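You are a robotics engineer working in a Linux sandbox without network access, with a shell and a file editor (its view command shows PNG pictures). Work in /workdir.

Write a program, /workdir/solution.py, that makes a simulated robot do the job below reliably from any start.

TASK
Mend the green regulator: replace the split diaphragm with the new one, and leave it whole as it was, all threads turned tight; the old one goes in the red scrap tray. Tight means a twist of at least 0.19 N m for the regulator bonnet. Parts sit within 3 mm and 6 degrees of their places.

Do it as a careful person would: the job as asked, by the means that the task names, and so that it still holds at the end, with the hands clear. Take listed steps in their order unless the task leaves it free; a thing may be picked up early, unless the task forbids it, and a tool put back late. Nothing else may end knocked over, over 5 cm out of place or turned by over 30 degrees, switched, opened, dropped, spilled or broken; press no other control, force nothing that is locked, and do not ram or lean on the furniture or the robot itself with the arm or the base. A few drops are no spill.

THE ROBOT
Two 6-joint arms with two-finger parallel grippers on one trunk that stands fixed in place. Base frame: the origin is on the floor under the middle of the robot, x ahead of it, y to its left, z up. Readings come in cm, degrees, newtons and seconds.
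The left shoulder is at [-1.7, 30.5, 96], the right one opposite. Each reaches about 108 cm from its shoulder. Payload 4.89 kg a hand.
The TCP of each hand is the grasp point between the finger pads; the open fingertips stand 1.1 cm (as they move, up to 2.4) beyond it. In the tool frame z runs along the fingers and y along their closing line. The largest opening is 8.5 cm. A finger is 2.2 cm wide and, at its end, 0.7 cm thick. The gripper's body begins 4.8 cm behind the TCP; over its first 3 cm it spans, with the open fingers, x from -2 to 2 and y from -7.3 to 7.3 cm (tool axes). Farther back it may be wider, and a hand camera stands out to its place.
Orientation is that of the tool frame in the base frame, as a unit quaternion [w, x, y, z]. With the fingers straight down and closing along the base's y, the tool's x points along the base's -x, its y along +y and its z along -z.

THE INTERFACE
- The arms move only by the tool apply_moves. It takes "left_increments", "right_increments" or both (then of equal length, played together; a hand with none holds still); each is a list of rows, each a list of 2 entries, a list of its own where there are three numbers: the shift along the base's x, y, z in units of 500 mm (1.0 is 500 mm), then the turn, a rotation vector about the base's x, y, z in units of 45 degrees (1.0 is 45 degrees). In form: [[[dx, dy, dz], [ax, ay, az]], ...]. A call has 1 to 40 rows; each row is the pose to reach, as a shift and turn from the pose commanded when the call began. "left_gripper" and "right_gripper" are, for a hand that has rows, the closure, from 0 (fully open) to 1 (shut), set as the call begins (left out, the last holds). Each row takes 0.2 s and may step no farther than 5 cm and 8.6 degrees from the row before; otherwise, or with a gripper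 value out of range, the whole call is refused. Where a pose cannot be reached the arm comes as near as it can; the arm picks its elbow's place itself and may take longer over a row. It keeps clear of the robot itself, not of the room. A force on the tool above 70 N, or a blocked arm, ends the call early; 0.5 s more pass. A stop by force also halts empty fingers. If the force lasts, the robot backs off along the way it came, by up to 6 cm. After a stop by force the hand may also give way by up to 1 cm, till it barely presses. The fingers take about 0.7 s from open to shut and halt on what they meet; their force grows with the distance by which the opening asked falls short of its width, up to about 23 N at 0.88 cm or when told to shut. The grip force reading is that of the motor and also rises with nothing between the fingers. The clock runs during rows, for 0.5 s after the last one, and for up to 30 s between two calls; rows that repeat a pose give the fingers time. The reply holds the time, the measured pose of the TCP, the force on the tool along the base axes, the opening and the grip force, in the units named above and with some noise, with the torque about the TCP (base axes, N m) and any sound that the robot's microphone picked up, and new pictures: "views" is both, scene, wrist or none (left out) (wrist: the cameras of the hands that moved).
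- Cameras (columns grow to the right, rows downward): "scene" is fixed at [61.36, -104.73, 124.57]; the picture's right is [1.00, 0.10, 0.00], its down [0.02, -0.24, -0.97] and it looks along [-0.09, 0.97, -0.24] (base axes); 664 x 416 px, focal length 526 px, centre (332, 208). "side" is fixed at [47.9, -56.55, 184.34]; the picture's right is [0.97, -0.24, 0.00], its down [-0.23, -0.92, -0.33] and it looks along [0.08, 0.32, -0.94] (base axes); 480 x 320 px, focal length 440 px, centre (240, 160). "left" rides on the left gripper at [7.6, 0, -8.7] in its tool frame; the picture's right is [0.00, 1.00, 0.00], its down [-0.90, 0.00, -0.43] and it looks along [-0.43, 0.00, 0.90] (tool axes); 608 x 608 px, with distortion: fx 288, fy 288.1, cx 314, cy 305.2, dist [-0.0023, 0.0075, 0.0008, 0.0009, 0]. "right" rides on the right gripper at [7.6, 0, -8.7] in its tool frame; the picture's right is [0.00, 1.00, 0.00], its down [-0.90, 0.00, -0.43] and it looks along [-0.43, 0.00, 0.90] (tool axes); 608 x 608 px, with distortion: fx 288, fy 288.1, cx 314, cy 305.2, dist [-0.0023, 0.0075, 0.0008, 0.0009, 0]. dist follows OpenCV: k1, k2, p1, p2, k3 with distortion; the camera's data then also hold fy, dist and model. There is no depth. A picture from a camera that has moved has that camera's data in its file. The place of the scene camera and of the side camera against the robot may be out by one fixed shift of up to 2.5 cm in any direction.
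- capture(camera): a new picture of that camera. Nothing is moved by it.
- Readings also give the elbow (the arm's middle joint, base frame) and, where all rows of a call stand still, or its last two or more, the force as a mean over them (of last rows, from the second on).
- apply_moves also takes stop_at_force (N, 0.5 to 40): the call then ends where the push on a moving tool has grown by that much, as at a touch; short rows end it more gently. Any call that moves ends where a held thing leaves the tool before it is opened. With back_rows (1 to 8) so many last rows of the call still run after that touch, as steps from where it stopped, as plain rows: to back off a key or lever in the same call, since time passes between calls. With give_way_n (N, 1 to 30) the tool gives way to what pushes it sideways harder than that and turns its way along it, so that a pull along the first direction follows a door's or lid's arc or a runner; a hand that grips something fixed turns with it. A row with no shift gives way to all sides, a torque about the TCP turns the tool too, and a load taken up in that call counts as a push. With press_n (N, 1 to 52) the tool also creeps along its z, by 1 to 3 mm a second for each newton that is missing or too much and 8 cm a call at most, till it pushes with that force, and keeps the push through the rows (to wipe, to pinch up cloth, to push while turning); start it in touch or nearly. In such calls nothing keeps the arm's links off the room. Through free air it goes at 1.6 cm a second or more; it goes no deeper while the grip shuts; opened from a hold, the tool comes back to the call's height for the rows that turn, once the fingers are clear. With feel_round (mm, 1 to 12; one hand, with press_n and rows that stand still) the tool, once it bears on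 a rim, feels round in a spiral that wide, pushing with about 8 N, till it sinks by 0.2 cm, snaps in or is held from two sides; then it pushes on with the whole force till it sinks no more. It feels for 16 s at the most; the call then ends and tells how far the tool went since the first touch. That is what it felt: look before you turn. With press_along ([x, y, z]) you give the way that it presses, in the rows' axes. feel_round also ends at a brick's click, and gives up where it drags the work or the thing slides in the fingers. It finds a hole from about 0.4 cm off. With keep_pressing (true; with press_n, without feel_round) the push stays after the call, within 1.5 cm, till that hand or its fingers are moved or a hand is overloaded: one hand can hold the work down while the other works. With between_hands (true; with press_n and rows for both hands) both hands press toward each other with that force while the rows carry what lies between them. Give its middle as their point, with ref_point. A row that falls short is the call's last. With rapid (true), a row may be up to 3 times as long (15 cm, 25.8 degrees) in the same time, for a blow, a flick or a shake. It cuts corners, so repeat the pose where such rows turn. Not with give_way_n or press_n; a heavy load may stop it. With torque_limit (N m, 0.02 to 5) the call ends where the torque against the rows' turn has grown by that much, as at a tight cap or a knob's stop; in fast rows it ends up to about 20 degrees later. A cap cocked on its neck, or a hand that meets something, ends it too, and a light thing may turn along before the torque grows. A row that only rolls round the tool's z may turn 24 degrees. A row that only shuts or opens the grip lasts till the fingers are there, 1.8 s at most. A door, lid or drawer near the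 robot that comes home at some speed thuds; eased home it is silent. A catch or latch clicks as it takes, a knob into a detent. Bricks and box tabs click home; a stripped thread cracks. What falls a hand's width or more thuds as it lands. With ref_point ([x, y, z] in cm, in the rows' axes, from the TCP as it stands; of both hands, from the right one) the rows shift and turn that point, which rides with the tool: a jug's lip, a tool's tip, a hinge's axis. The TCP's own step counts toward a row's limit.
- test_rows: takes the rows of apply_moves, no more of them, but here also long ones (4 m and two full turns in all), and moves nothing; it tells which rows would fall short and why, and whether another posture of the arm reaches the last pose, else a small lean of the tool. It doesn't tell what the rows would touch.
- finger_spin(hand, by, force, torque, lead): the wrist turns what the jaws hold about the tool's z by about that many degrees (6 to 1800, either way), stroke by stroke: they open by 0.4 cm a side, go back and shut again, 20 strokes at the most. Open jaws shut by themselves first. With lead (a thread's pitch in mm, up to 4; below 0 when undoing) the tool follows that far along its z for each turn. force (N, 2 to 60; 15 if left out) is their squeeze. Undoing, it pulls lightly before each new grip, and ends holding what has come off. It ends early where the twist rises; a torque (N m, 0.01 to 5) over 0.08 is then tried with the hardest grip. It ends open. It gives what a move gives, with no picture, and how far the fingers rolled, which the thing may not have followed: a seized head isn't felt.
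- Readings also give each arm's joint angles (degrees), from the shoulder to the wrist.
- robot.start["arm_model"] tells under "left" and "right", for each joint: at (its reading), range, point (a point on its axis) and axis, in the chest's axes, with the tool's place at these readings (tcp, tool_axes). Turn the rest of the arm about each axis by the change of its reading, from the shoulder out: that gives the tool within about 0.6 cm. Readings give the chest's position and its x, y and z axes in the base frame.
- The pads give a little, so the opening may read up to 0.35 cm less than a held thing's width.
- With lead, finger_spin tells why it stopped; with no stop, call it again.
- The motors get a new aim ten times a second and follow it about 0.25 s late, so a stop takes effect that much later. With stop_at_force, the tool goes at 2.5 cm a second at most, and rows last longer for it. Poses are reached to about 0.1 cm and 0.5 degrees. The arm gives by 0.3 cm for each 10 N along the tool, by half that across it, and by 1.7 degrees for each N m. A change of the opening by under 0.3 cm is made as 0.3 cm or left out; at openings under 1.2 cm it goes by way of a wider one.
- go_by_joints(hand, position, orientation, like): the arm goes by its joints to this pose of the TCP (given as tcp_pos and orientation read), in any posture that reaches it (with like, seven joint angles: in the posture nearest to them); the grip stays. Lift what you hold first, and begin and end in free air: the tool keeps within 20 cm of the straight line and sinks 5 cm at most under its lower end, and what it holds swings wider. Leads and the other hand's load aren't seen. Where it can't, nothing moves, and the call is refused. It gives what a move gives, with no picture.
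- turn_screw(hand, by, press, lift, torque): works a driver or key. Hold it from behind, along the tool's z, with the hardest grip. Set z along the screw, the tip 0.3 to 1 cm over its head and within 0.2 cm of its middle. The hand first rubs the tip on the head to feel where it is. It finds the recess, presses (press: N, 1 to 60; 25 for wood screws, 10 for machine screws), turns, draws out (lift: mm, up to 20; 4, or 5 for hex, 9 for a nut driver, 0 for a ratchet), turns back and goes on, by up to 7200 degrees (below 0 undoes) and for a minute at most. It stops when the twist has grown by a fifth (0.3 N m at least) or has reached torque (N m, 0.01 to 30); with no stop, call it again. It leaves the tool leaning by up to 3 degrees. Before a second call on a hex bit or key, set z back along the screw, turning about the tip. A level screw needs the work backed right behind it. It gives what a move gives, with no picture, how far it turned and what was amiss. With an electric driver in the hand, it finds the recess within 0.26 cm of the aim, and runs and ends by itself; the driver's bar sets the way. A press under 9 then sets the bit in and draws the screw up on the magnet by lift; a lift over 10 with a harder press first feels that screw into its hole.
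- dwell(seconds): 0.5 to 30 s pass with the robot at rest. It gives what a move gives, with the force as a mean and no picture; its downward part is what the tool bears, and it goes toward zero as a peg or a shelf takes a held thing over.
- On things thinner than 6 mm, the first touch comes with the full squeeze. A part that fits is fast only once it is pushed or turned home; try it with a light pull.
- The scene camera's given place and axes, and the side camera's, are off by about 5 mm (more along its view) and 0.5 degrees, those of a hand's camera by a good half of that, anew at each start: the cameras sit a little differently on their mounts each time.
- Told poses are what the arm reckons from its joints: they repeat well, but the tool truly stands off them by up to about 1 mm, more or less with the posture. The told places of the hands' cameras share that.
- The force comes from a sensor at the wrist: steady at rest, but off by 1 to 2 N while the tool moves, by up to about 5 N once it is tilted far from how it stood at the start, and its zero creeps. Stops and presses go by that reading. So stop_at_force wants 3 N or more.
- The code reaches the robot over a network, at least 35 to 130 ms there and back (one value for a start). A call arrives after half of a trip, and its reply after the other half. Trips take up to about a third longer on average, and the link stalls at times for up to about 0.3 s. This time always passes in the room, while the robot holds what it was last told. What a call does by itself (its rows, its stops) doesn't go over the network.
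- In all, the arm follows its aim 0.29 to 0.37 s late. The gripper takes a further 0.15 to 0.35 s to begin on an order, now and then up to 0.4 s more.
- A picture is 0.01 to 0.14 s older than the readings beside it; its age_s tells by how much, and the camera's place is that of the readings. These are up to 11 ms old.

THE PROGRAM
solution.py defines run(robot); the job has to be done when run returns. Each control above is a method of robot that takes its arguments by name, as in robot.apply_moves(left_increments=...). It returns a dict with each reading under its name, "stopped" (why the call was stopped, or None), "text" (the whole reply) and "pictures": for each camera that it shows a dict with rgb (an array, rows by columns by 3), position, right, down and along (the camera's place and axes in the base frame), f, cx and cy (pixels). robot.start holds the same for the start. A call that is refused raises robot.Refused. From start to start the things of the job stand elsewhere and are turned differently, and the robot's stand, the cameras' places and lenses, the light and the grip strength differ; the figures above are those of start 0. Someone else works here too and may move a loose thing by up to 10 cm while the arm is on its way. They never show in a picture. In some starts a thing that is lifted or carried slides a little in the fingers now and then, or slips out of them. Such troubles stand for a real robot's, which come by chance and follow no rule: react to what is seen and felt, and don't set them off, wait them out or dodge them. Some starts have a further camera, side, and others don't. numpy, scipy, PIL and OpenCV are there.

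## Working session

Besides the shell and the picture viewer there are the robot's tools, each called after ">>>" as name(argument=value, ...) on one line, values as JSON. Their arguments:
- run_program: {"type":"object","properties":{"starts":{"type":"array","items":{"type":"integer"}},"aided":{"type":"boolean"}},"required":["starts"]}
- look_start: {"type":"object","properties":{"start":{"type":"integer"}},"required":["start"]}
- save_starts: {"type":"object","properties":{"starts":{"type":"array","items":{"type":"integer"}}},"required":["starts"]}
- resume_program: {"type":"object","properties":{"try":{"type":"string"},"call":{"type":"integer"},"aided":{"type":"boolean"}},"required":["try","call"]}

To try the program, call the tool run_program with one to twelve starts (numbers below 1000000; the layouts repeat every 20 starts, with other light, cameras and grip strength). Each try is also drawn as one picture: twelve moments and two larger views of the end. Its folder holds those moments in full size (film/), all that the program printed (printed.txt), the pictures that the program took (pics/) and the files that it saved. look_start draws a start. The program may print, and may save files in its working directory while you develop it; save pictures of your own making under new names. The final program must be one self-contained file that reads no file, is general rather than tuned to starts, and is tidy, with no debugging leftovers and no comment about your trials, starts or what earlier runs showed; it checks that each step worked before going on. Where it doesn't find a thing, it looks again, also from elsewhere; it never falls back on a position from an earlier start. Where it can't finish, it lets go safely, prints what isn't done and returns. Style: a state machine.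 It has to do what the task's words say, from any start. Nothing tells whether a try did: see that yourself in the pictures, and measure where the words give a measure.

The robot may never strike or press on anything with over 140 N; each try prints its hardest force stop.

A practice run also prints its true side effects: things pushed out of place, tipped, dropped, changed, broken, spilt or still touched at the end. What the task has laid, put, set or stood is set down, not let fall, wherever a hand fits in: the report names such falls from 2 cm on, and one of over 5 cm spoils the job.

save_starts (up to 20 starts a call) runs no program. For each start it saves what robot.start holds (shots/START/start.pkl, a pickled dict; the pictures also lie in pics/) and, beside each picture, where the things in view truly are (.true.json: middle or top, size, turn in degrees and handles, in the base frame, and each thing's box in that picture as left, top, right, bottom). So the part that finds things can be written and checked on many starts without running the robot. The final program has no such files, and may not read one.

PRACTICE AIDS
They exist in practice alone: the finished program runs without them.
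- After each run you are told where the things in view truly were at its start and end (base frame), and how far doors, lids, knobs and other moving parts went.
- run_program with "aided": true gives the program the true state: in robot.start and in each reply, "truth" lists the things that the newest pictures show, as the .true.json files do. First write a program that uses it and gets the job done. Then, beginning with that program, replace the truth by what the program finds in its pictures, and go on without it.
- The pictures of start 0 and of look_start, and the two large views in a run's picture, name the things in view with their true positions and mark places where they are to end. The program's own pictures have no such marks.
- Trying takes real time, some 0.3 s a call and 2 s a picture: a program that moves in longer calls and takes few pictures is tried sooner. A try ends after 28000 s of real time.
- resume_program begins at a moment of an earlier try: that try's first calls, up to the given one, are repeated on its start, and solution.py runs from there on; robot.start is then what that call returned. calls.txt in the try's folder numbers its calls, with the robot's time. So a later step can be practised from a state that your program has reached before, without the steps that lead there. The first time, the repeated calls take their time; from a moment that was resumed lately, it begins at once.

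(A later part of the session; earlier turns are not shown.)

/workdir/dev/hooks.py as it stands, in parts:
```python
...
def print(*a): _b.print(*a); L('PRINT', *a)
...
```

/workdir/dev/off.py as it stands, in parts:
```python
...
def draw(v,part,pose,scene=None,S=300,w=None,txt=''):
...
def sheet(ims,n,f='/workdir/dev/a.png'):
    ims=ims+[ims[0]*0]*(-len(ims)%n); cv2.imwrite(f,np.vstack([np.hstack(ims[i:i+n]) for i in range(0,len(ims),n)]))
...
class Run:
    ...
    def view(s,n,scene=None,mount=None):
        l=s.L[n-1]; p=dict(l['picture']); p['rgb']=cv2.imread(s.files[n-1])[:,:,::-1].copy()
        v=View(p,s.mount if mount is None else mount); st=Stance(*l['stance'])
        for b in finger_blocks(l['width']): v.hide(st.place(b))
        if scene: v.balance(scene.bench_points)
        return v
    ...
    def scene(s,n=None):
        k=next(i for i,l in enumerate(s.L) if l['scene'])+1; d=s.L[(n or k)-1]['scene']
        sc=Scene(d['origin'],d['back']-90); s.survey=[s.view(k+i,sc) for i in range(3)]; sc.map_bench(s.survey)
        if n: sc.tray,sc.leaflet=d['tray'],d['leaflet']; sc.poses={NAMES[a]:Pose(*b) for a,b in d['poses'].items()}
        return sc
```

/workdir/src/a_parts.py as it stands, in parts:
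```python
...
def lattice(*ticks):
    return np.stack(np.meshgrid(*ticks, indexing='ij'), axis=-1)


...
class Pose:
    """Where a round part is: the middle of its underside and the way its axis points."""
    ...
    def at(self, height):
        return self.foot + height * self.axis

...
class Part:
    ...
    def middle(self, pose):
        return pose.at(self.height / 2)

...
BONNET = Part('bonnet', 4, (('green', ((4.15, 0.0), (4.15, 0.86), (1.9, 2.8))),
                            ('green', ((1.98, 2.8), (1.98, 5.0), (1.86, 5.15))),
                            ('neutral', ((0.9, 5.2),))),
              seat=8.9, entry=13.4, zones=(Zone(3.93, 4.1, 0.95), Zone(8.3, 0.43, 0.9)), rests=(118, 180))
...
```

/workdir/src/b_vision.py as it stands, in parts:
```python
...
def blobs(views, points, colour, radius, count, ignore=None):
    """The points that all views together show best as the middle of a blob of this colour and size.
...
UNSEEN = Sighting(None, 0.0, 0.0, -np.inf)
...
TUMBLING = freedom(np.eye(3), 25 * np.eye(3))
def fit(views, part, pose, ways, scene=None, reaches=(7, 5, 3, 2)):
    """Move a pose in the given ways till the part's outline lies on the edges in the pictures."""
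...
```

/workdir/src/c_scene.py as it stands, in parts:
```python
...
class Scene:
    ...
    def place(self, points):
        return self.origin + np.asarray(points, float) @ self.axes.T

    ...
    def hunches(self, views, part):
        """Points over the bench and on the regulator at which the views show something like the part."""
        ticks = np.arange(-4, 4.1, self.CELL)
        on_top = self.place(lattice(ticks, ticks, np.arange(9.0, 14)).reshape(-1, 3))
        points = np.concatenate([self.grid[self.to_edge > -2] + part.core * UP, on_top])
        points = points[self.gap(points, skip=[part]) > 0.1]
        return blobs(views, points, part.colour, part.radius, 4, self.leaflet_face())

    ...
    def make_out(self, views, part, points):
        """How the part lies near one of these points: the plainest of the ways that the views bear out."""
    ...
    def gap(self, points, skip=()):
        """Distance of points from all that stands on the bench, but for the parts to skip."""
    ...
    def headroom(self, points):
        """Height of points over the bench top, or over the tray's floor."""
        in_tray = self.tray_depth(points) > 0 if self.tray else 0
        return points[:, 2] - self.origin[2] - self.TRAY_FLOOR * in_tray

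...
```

```bash
cd /workdir; n=$(grep -n INJECT runs/018_start44/log.txt | tail -1 | cut -d: -f1); tail -n +$n runs/018_start44/log.txt | grep -v " mv \|route gap\|best_fit\|== choose\| pic " | cut -c1-140 | head -50; grep -m1 "   tray" runs/018_start44/log.txt; cat > dev/t17.py <<'E'
from off import *
r=Run(sys.argv[1]); ims=[]
for n in map(int,sys.argv[2:]):
    im=cv2.imread(r.files[n-1]); cv2.putText(im,str(n),(5,25),0,0.8,(0,255,255),2); ims.append(cv2.resize(im,(456,456),interpolation=cv2.INTER_AREA))
sheet(ims,3)
E
cd dev; python t17.py 018_start44 74 75 76 77 91 93
```

```text
INJECT range spring [-4.26  5.32 10.82] 0
PRINT The range spring slipped out of the fingers.
== find range spring call 353
      truth range spring [69.0, -20.9, 92.4] tilt 180 [90.8, 94.1]
   cpu 22.9
   found [ 73.04 -47.56  90.92] [-0.24  0.12  0.96] 16
== grip range spring call 414
     grasp (array([ 72.16, -47.21,  94.36]), -15, 15, 4.1)
     fit range spring [ 72.75 -47.54  90.92] tilt 16 score 0.51 vis 0.78 err 
== find range spring call 419
   cpu 74.6
   found [ 66.31 -39.67  90.62] [-0.3   0.35  0.88] 28
== grip range spring call 604
     grasp (array([ 65.33, -38.34,  93.78]), 120, -27, 4.1)
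     fit range spring [ 66.4  -39.44  90.62] tilt 28 score 0.43 vis 0.83 err 
== find range spring call 609
   cpu 4.9
   found [ 64.9  -38.07  91.56] [ 0.62 -0.78 -0.  ] 90
== grip range spring call 622
     grasp (array([ 66.83, -40.48,  93.09]), 129, 30, 3.4)
     fit range spring [ 64.33 -36.81  91.56] tilt 90 score 0.31 vis 0.40 err 
== find range spring call 627
   cpu 24.8
   found [ 73.2  -47.51  91.02] [-0.3   0.1   0.95] 19
== grip range spring call 688
     grasp (array([ 72.12, -47.16,  94.4 ]), -18, 19, 4.1)
     fit range spring [ 72.67 -47.37  91.02] tilt 19 score 0.52 vis 0.83 err 
== find range spring call 693
   cpu 26.7
   found [ 71.11 -45.58  91.56] [ 0.66 -0.75 -0.  ] 90
== grip range spring call 754
     grasp (array([ 72.92, -47.65,  92.92]), 131, 0, 4.1)
     fit range spring [ 70.83 -44.84  91.56] tilt 90 score 0.25 vis 0.44 err 
== find range spring call 759
   cpu 92.8
PRINT Cannot go on: the range spring is not to be seen.
== give_up range spring call 995
PRINT Not done: fitting the range spring, fitting the spring button, fitting the bonnet, tightening the bonnet.
== retire range spring call 995
   tray (array([ 72.64, -39.64,  89.97]), -51) leaflet (array([ 71.32, -20.29,  89.97]), -47, 22)
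```

View /workdir/dev/a.png

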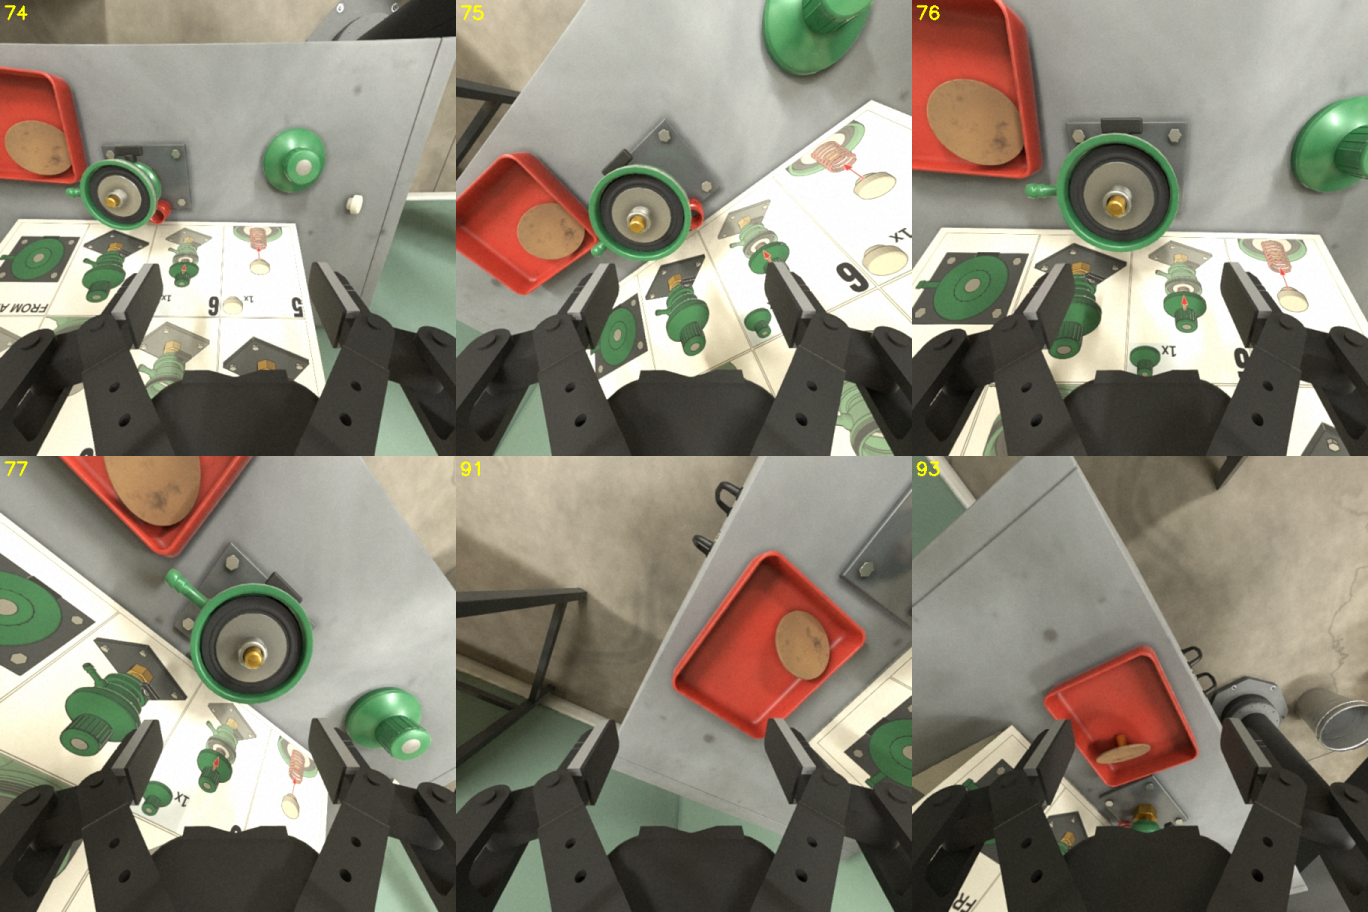

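```bash
cd /workdir; for s in 49 51 54 55 58; do echo "# $s"; grep -B7 -A3 -m1 "^== find" runs/019_start$s/log.txt | grep -v "route gap" | cut -c1-150; grep "found" runs/019_start$s/log.txt; done
```

```text
# 49
     fit new diaphragm [ 56.1  -23.81  89.92] tilt 0 score 0.96 vis 1.00 err [ 0.    0.09 -0.08]
     mv 160 t 311.4 n 4  [56.07, -23.83, 96.32] F [-0.3, 0.0, 0.3] Tz 0.0 w 2.65 j7 -39.7 
      truth new diaphragm [50.2, -21.3, 91.2] tilt 0 [90.0, 92.4]
   pic 29 call 161 [ 56.07 -23.83  96.32] 45 0
     fit new diaphragm [ 55.94 -23.42  89.92] tilt 0 score 0.05 vis 0.83 err [ 5.74 -2.12 -0.08]
     mv 162 t 312.4 n 1  [56.06, -23.83, 96.84] F [-0.1, -0.3, -0.3] Tz -0.02 w 2.65 j7 -39.7 
== choose new diaphragm call 162
== find new diaphragm call 162
     mv 163 t 314.2 n 5  [56.09, -23.82, 111.95] F [-0.1, 0.2, -0.7] Tz -0.01 w 2.65 j7 -39.7 
     mv 164 t 316.3 n 3 {'right_g': 0.0} [56.09, -23.82, 111.95] F [0.1, -0.1, -0.6] Tz -0.01 w 8.53 j7 -39.7 
     mv 165 t 317.6 n 3  [56.09, -23.82, 111.94] F [0.0, 0.3, -0.7] Tz -0.01 w 8.53 j7 -39.7 
   found [ 50.19 -21.21  89.92] [0. 0. 1.] 0
# 51
     fit pressure plate [54.28 -0.74 89.97] tilt 0 score 0.90 vis 1.00 err [-0.02  0.06 -0.03]
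     mv 189 t 352.0 n 4  [54.27, -0.76, 96.29] F [-0.1, -0.3, 0.4] Tz 0.01 w 3.23 j7 -16.7 
      truth pressure plate [57.1, -5.8, 90.7] tilt 0 [90.0, 91.4]
   pic 34 call 190 [54.27 -0.76 96.29] 45 0
     fit pressure plate [54.28 -0.74 89.97] tilt 0 score 0.00 vis 1.00 err [-2.82  5.06 -0.03]
     mv 191 t 353.0 n 1  [54.26, -0.75, 96.76] F [-0.2, -0.2, -0.5] Tz -0.01 w 3.23 j7 -16.7 
== choose pressure plate call 191
== find pressure plate call 191
     mv 192 t 354.8 n 5  [54.29, -0.77, 111.95] F [-0.2, 0.0, -0.3] Tz -0.05 w 3.23 j7 -16.7 
     mv 193 t 356.9 n 3 {'right_g': 0.0} [54.29, -0.78, 111.97] F [-0.3, -0.2, -0.4] Tz -0.05 w 8.51 j7 -16.7 
     mv 194 t 358.3 n 3  [54.29, -0.77, 111.97] F [-0.2, 0.1, -0.4] Tz -0.05 w 8.51 j7 -16.7 
   found [57.06 -5.71 89.97] [0. 0. 1.] 0
# 54
     mv 104 t 221.9 n 3  [50.14, -2.33, 97.57] F [-0.1, -0.3, -0.7] Tz 0.0 w 4.37 j7 -16.1 
      truth new diaphragm [48.5, -9.7, 91.2] tilt 0 [90.0, 92.4]
      truth spring button [50.1, -2.3, 90.8] tilt 0 [90.0, 91.6]
   pic 14 call 105 [50.14 -2.33 97.57] 45 0
     fit spring button [50.09 -2.29 89.98] tilt 0 score 0.98 vis 1.00 err [-0.01  0.01 -0.02]
     fit new diaphragm [ 49.38 -10.57  89.98] tilt 0 score 0.19 vis 1.00 err [ 0.88 -0.87 -0.02]
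== choose spring button call 105
== find new diaphragm call 105
     mv 106 t 223.8 n 5  [50.07, -2.36, 112.03] F [0.3, -0.2, -1.3] Tz 0.0 w 4.37 j7 -16.1 
     mv 107 t 225.8 n 3 {'right_g': 0.0} [50.08, -2.34, 112.02] F [0.3, 0.5, -0.5] Tz 0.0 w 8.51 j7 -16.1 
     mv 108 t 227.8 n 7  [49.5, -10.91, 111.95] F [-0.2, -0.2, -0.4] Tz -0.01 w 8.51 j7 -23.9 
   found [43.72 -3.92 89.98] [0. 0. 1.] 0
# 55
     fit range spring [ 82.47 -41.88  89.88] tilt 0 score 0.99 vis 1.00 err [-0.13  0.02 -0.12]
     mv 203 t 385.8 n 4  [82.44, -41.87, 96.98] F [-0.2, 0.1, 0.9] Tz 0.02 w 4.07 j7 -55.0 
      truth range spring [87.0, -44.7, 91.6] tilt 0 [90.0, 93.3]
   pic 39 call 204 [ 82.44 -41.87  96.98] 45 0
     fit range spring [ 82.47 -41.88  89.88] tilt 0 score 0.00 vis 1.00 err [-4.53  2.82 -0.12]
     mv 205 t 386.9 n 1  [82.48, -41.88, 97.46] F [-0.4, -0.4, -0.2] Tz 0.0 w 4.07 j7 -55.0 
== choose range spring call 205
== find range spring call 205
     mv 206 t 388.7 n 5  [82.48, -41.89, 111.91] F [0.1, 0.1, 0.4] Tz -0.01 w 4.07 j7 -55.0 
     mv 207 t 390.9 n 3 {'right_g': 0.0} [82.48, -41.89, 111.92] F [0.0, 0.2, 0.3] Tz 0.0 w 8.53 j7 -55.0 
     mv 208 t 392.3 n 3  [82.48, -41.89, 111.92] F [0.3, 0.2, 0.0] Tz 0.0 w 8.53 j7 -55.0 
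   found [ 86.96 -44.67  89.88] [0. 0. 1.] 0
# 58
     fit new diaphragm [67.97 27.26 89.98] tilt 0 score 0.94 vis 1.00 err [-0.03 -0.04 -0.02]
     mv 156 t 314.2 n 4  [67.93, 27.27, 96.41] F [-0.5, 0.4, 0.2] Tz 0.02 w 2.55 j7 46.3 
      truth new diaphragm [69.7, 21.8, 91.2] tilt 0 [90.0, 92.4]
   pic 29 call 157 [67.93 27.27 96.41] 45 0
     fit new diaphragm [68.08 27.23 89.98] tilt 0 score 0.00 vis 0.85 err [-1.62  5.43 -0.02]
     mv 158 t 315.4 n 1  [67.93, 27.26, 96.92] F [-0.2, 0.4, -0.5] Tz 0.0 w 2.55 j7 46.3 
== choose new diaphragm call 158
== find new diaphragm call 158
     mv 159 t 317.2 n 5  [67.98, 27.29, 112.0] F [0.0, 0.6, -1.0] Tz 0.01 w 2.55 j7 46.2 
     mv 160 t 319.3 n 3 {'left_gr': 0.0} [67.97, 27.28, 111.98] F [-0.1, 0.7, -0.6] Tz 0.01 w 8.51 j7 46.2 
     mv 161 t 320.7 n 3  [67.97, 27.28, 111.98] F [-0.2, 0.7, -0.5] Tz 0.01 w 8.51 j7 46.2 
   found [69.66 21.81 89.98] [0. 0. 1.] 0
```

```bash
cd /workdir; n=$(grep -n INJECT runs/018_start47/log.txt | tail -1 | cut -d: -f1); tail -n +$n runs/018_start47/log.txt | grep -v " mv \|route gap\|== choose" | cut -c1-120 | head -24; cd dev; python t17.py 018_start47 11 12 13 14 15 16
```

```text
INJECT bonnet [-6.84  6.81  6.9 ] 0
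PRINT The bonnet slipped out of the fingers.
== find bonnet call 73
      truth pressure plate [67.0, -24.9, 99.7] tilt 0 [99.0, 100.4]
      truth range spring [67.0, -24.9, 100.9] tilt 0 [99.2, 102.5]
      truth spring button [67.0, -24.9, 102.6] tilt 0 [101.8, 103.4]
      truth regulator bonnet [62.9, -19.3, 93.4] tilt 108 [87.4, 99.5]
      truth split diaphragm [67.0, -24.9, 100.0] tilt 0 [98.8, 101.2]
   pic 10 call 77 [ 67.02 -24.87 111.97] 45 -1
     best_fit bonnet [ 63.65 -19.2   90.  ] tilt 0 score 0.18 vis 0.66 err 
     best_fit bonnet [ 64.52 -19.81  94.08] tilt 118 score 0.40 vis 0.67 err 
     best_fit bonnet [ 63.26 -18.08  95.99] tilt 130 score 0.34 vis 0.75 err 
   pic 11 call 80 [ 67.01 -24.86 111.98] 45 0
     best_fit bonnet [ 63.61 -19.26  90.  ] tilt 0 score 0.18 vis 0.66 err 
     best_fit bonnet [ 63.75 -18.99  94.08] tilt 118 score 0.31 vis 0.78 err 
     best_fit bonnet [ 63.1  -18.22  96.61] tilt 127 score 0.38 vis 0.74 err 
   pic 12 call 83 [ 64.89 -26.95 112.  ] 45 0
     best_fit bonnet [ 64.25 -18.3   90.  ] tilt 0 score 0.27 vis 0.67 err 
     best_fit bonnet [ 64.65 -19.66  94.1 ] tilt 118 score 0.41 vis 0.66 err 
     best_fit bonnet [ 61.9  -17.9   95.33] tilt 97 score 0.45 vis 0.80 err 
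   pic 13 call 86 [ 63.93 -19.52 105.44] -15 0
   pic 14 call 89 [ 63.91 -19.51 107.43] 45 0
   pic 15 call 92 [ 63.89 -19.5  105.45] 105 0
     best_fit bonnet [ 62.38 -18.84  90.  ] tilt 0 score 0.13 vis 0.88 err 
```

View /workdir/dev/a.png

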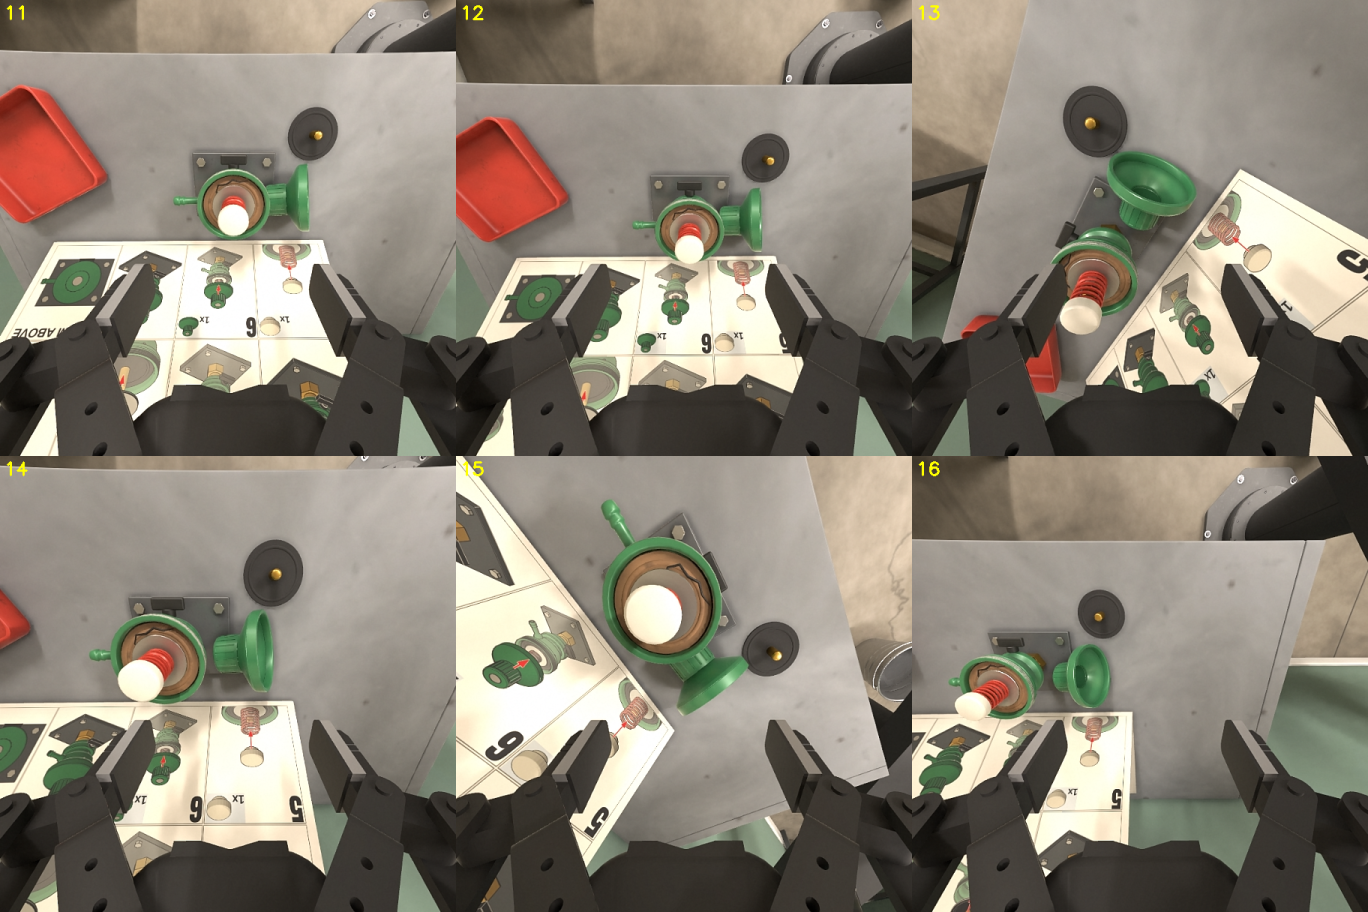

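```bash
cd /workdir; cat > dev/t21.py <<'E'
from off import *
import off
r=Run('018_start47'); sc=r.scene(13); part=BONNET
def mk(first):
    def best_fit(views, part, guesses, ways, scene=None, possible=lambda pose: True):
        def ranked(sightings): return sorted((f for f in sightings if possible(f.pose)), key=lambda f: -f.evidence)
        rough = ranked(fit(views, part, g, ways, scene, reaches=first) for g in guesses)
        fine = ranked(fit(views, part, s.pose, ways, scene) for s in rough[:4])
        s=fine[0] if fine else UNSEEN
        if s.pose: print('    ',len(guesses),part.middle(s.pose),round(s.pose.tilt),'%.2f %.0f'%(s.score,s.evidence))
        return s
    return best_fit
for first in ((9,5),(24,12,6),(30,20,12,6)):
    off.best_fit=mk(first); print(first)
    for ns in ((10,),(12,),(16,),(13,14,15)):
        V=[r.view(n,sc) for n in ns]; t=time.time()
        if len(ns)==1: pts=sc.hunches(V,part)
        else:
            rough=Pose(np.array([61.9,-17.9,95.33]),np.array([.7,-.7,-.12])); nearby=np.array([63.9,-19.5,95])+lattice(*[np.arange(-3,3.1,0.3)]*3).reshape(-1,3)
            pts=blobs(V,nearby[sc.headroom(nearby)>0],part.colour,part.radius,1)+[rough.at(part.core)]
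        s=sc.make_out(V,part,pts); print('  ',ns,np.array(pts).round(1).tolist(),'->',s.pose and (part.middle(s.pose),round(s.pose.tilt)),'%.2f'%s.score,round(time.time()-t))
s=fit(V,part,Pose(np.array([62.9,-19.3,93.4])-2.6*np.array([.67,-.67,-.31]),np.array([.67,-.67,-.31])),TUMBLING,sc); print(part.middle(s.pose),s.pose.tilt,s.score,s.evidence, sc.gap(s.pose.place(part.skin),skip=[part]).min(), sc.headroom(s.pose.place(part.skin)).min())
sheet([draw(v,part,s.pose,sc,S=400) for v in V],3)
E
cd dev; python t21.py
```

```text
(9, 5)
     4 [ 63.63 -19.22  92.6 ] 0 0.18 -40
     26 [ 65.43 -17.78  92.86] 118 0.41 3
     152 [ 64.9  -19.18  94.27] 129 0.31 -18
   (10,) [[63.3, -18.4, 90.4], [64.2, -22.1, 99.0], [73.2, -27.2, 90.4], [63.3, -26.9, 103.0]] -> (array([ 65.43, -17.78,  92.86]), 118) 0.41 3
     4 [ 64.25 -18.3   92.6 ] 0 0.27 -23
     26 [ 65.65 -17.65  92.86] 118 0.44 6
     152 [ 63.98 -19.63  95.17] 96 0.45 10
   (12,) [[63.6, -18.1, 90.4], [63.3, -22.9, 99.0], [74.4, -26.6, 90.4], [69.5, -28.0, 99.0]] -> (array([ 63.98, -19.63,  95.17]), 96) 0.45 2
     4 [ 64.09 -18.6   92.6 ] 0 0.31 -23
     39 [ 61.78 -18.91  92.87] 118 0.41 3
     152 [ 65.61 -18.08  94.09] 31 0.47 18
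   (16,) [[63.9, -18.4, 90.4], [78.3, -31.7, 90.4], [65.3, -25.5, 100.0], [66.7, -12.7, 90.4]] -> (array([ 65.61, -18.08,  94.09]), 31) 0.47 2
     2 [ 62.4  -18.76  92.6 ] 0 0.12 -261
     13 [ 63.3  -19.53  92.86] 118 0.36 -36
     76 [ 62.84 -19.39  93.83] 122 0.34 -89
   (13, 14, 15) [[62.4, -18.9, 92.0], [62.2, -18.2, 95.3]] -> None 0.00 3
(24, 12, 6)
     4 [ 64.12 -18.12  92.6 ] 0 0.21 -34
     26 [ 63.18 -19.49  92.86] 118 0.42 5
     152 [ 66.28 -19.18  95.36] 36 0.32 -17
   (10,) [[63.3, -18.4, 90.4], [64.2, -22.1, 99.0], [73.2, -27.2, 90.4], [63.3, -26.9, 103.0]] -> (array([ 63.18, -19.49,  92.86]), 118) 0.42 2
     4 [ 64.99 -16.94  92.6 ] 0 0.33 -14
     26 [ 65.66 -17.62  92.86] 118 0.42 2
     152 [ 65.36 -19.31  94.94] 27 0.39 -1
   (12,) [[63.6, -18.1, 90.4], [63.3, -22.9, 99.0], [74.4, -26.6, 90.4], [69.5, -28.0, 99.0]] -> (array([ 65.66, -17.62,  92.86]), 118) 0.42 2
     4 [ 63.86 -18.76  92.6 ] 0 0.34 -15
     39 [ 63.28 -19.41  92.86] 118 0.53 30
     152 [ 60.26 -19.76  95.84] 140 0.47 17
   (16,) [[63.9, -18.4, 90.4], [78.3, -31.7, 90.4], [65.3, -25.5, 100.0], [66.7, -12.7, 90.4]] -> (array([ 63.28, -19.41,  92.86]), 118) 0.53 2
     2 [ 62.94 -19.78  92.6 ] 0 0.17 -200
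     13 [ 63.29 -19.5   92.86] 118 0.38 -21
     76 [ 62.84 -19.36  93.43] 108 0.73 296
   (13, 14, 15) [[62.4, -18.9, 92.0], [62.2, -18.2, 95.3]] -> (array([ 62.84, -19.36,  93.43]), 108) 0.73 4
(30, 20, 12, 6)
     4 [ 64.64 -17.73  92.6 ] 0 0.27 -23
     26 [ 65.47 -17.8   92.86] 118 0.41 3
     152 [ 63.76 -27.07 103.42] 140 0.30 -24
   (10,) [[63.3, -18.4, 90.4], [64.2, -22.1, 99.0], [73.2, -27.2, 90.4], [63.3, -26.9, 103.0]] -> (array([ 65.47, -17.8 ,  92.86]), 118) 0.41 3
     4 [ 65.17 -16.91  92.6 ] 0 0.33 -14
     26 [ 65.53 -17.53  92.86] 118 0.41 2
     152 [ 62.78 -19.36  93.55] 105 0.74 70
   (12,) [[63.6, -18.1, 90.4], [63.3, -22.9, 99.0], [74.4, -26.6, 90.4], [69.5, -28.0, 99.0]] -> (array([ 62.78, -19.36,  93.55]), 105) 0.74 3
     4 [ 63.86 -18.76  92.6 ] 0 0.34 -15
     39 [ 63.31 -19.39  92.86] 118 0.55 37
     152 [ 62.41 -19.88  95.68] 44 0.51 40
   (16,) [[63.9, -18.4, 90.4], [78.3, -31.7, 90.4], [65.3, -25.5, 100.0], [66.7, -12.7, 90.4]] -> (array([ 63.31, -19.39,  92.86]), 118) 0.55 3
     2 [ 62.96 -19.77  92.6 ] 0 0.17 -200
     13 [ 63.27 -19.52  92.86] 118 0.36 -39
     76 [ 62.84 -19.36  93.42] 108 0.73 297
   (13, 14, 15) [[62.4, -18.9, 92.0], [62.2, -18.2, 95.3]] -> (array([ 62.84, -19.36,  93.42]), 108) 0.73 5
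[ 62.84 -19.36  93.43] 107.65382268813174 0.7302124742789031 295.99786740675984 0.24151766660716018 0.062348528463232356
```

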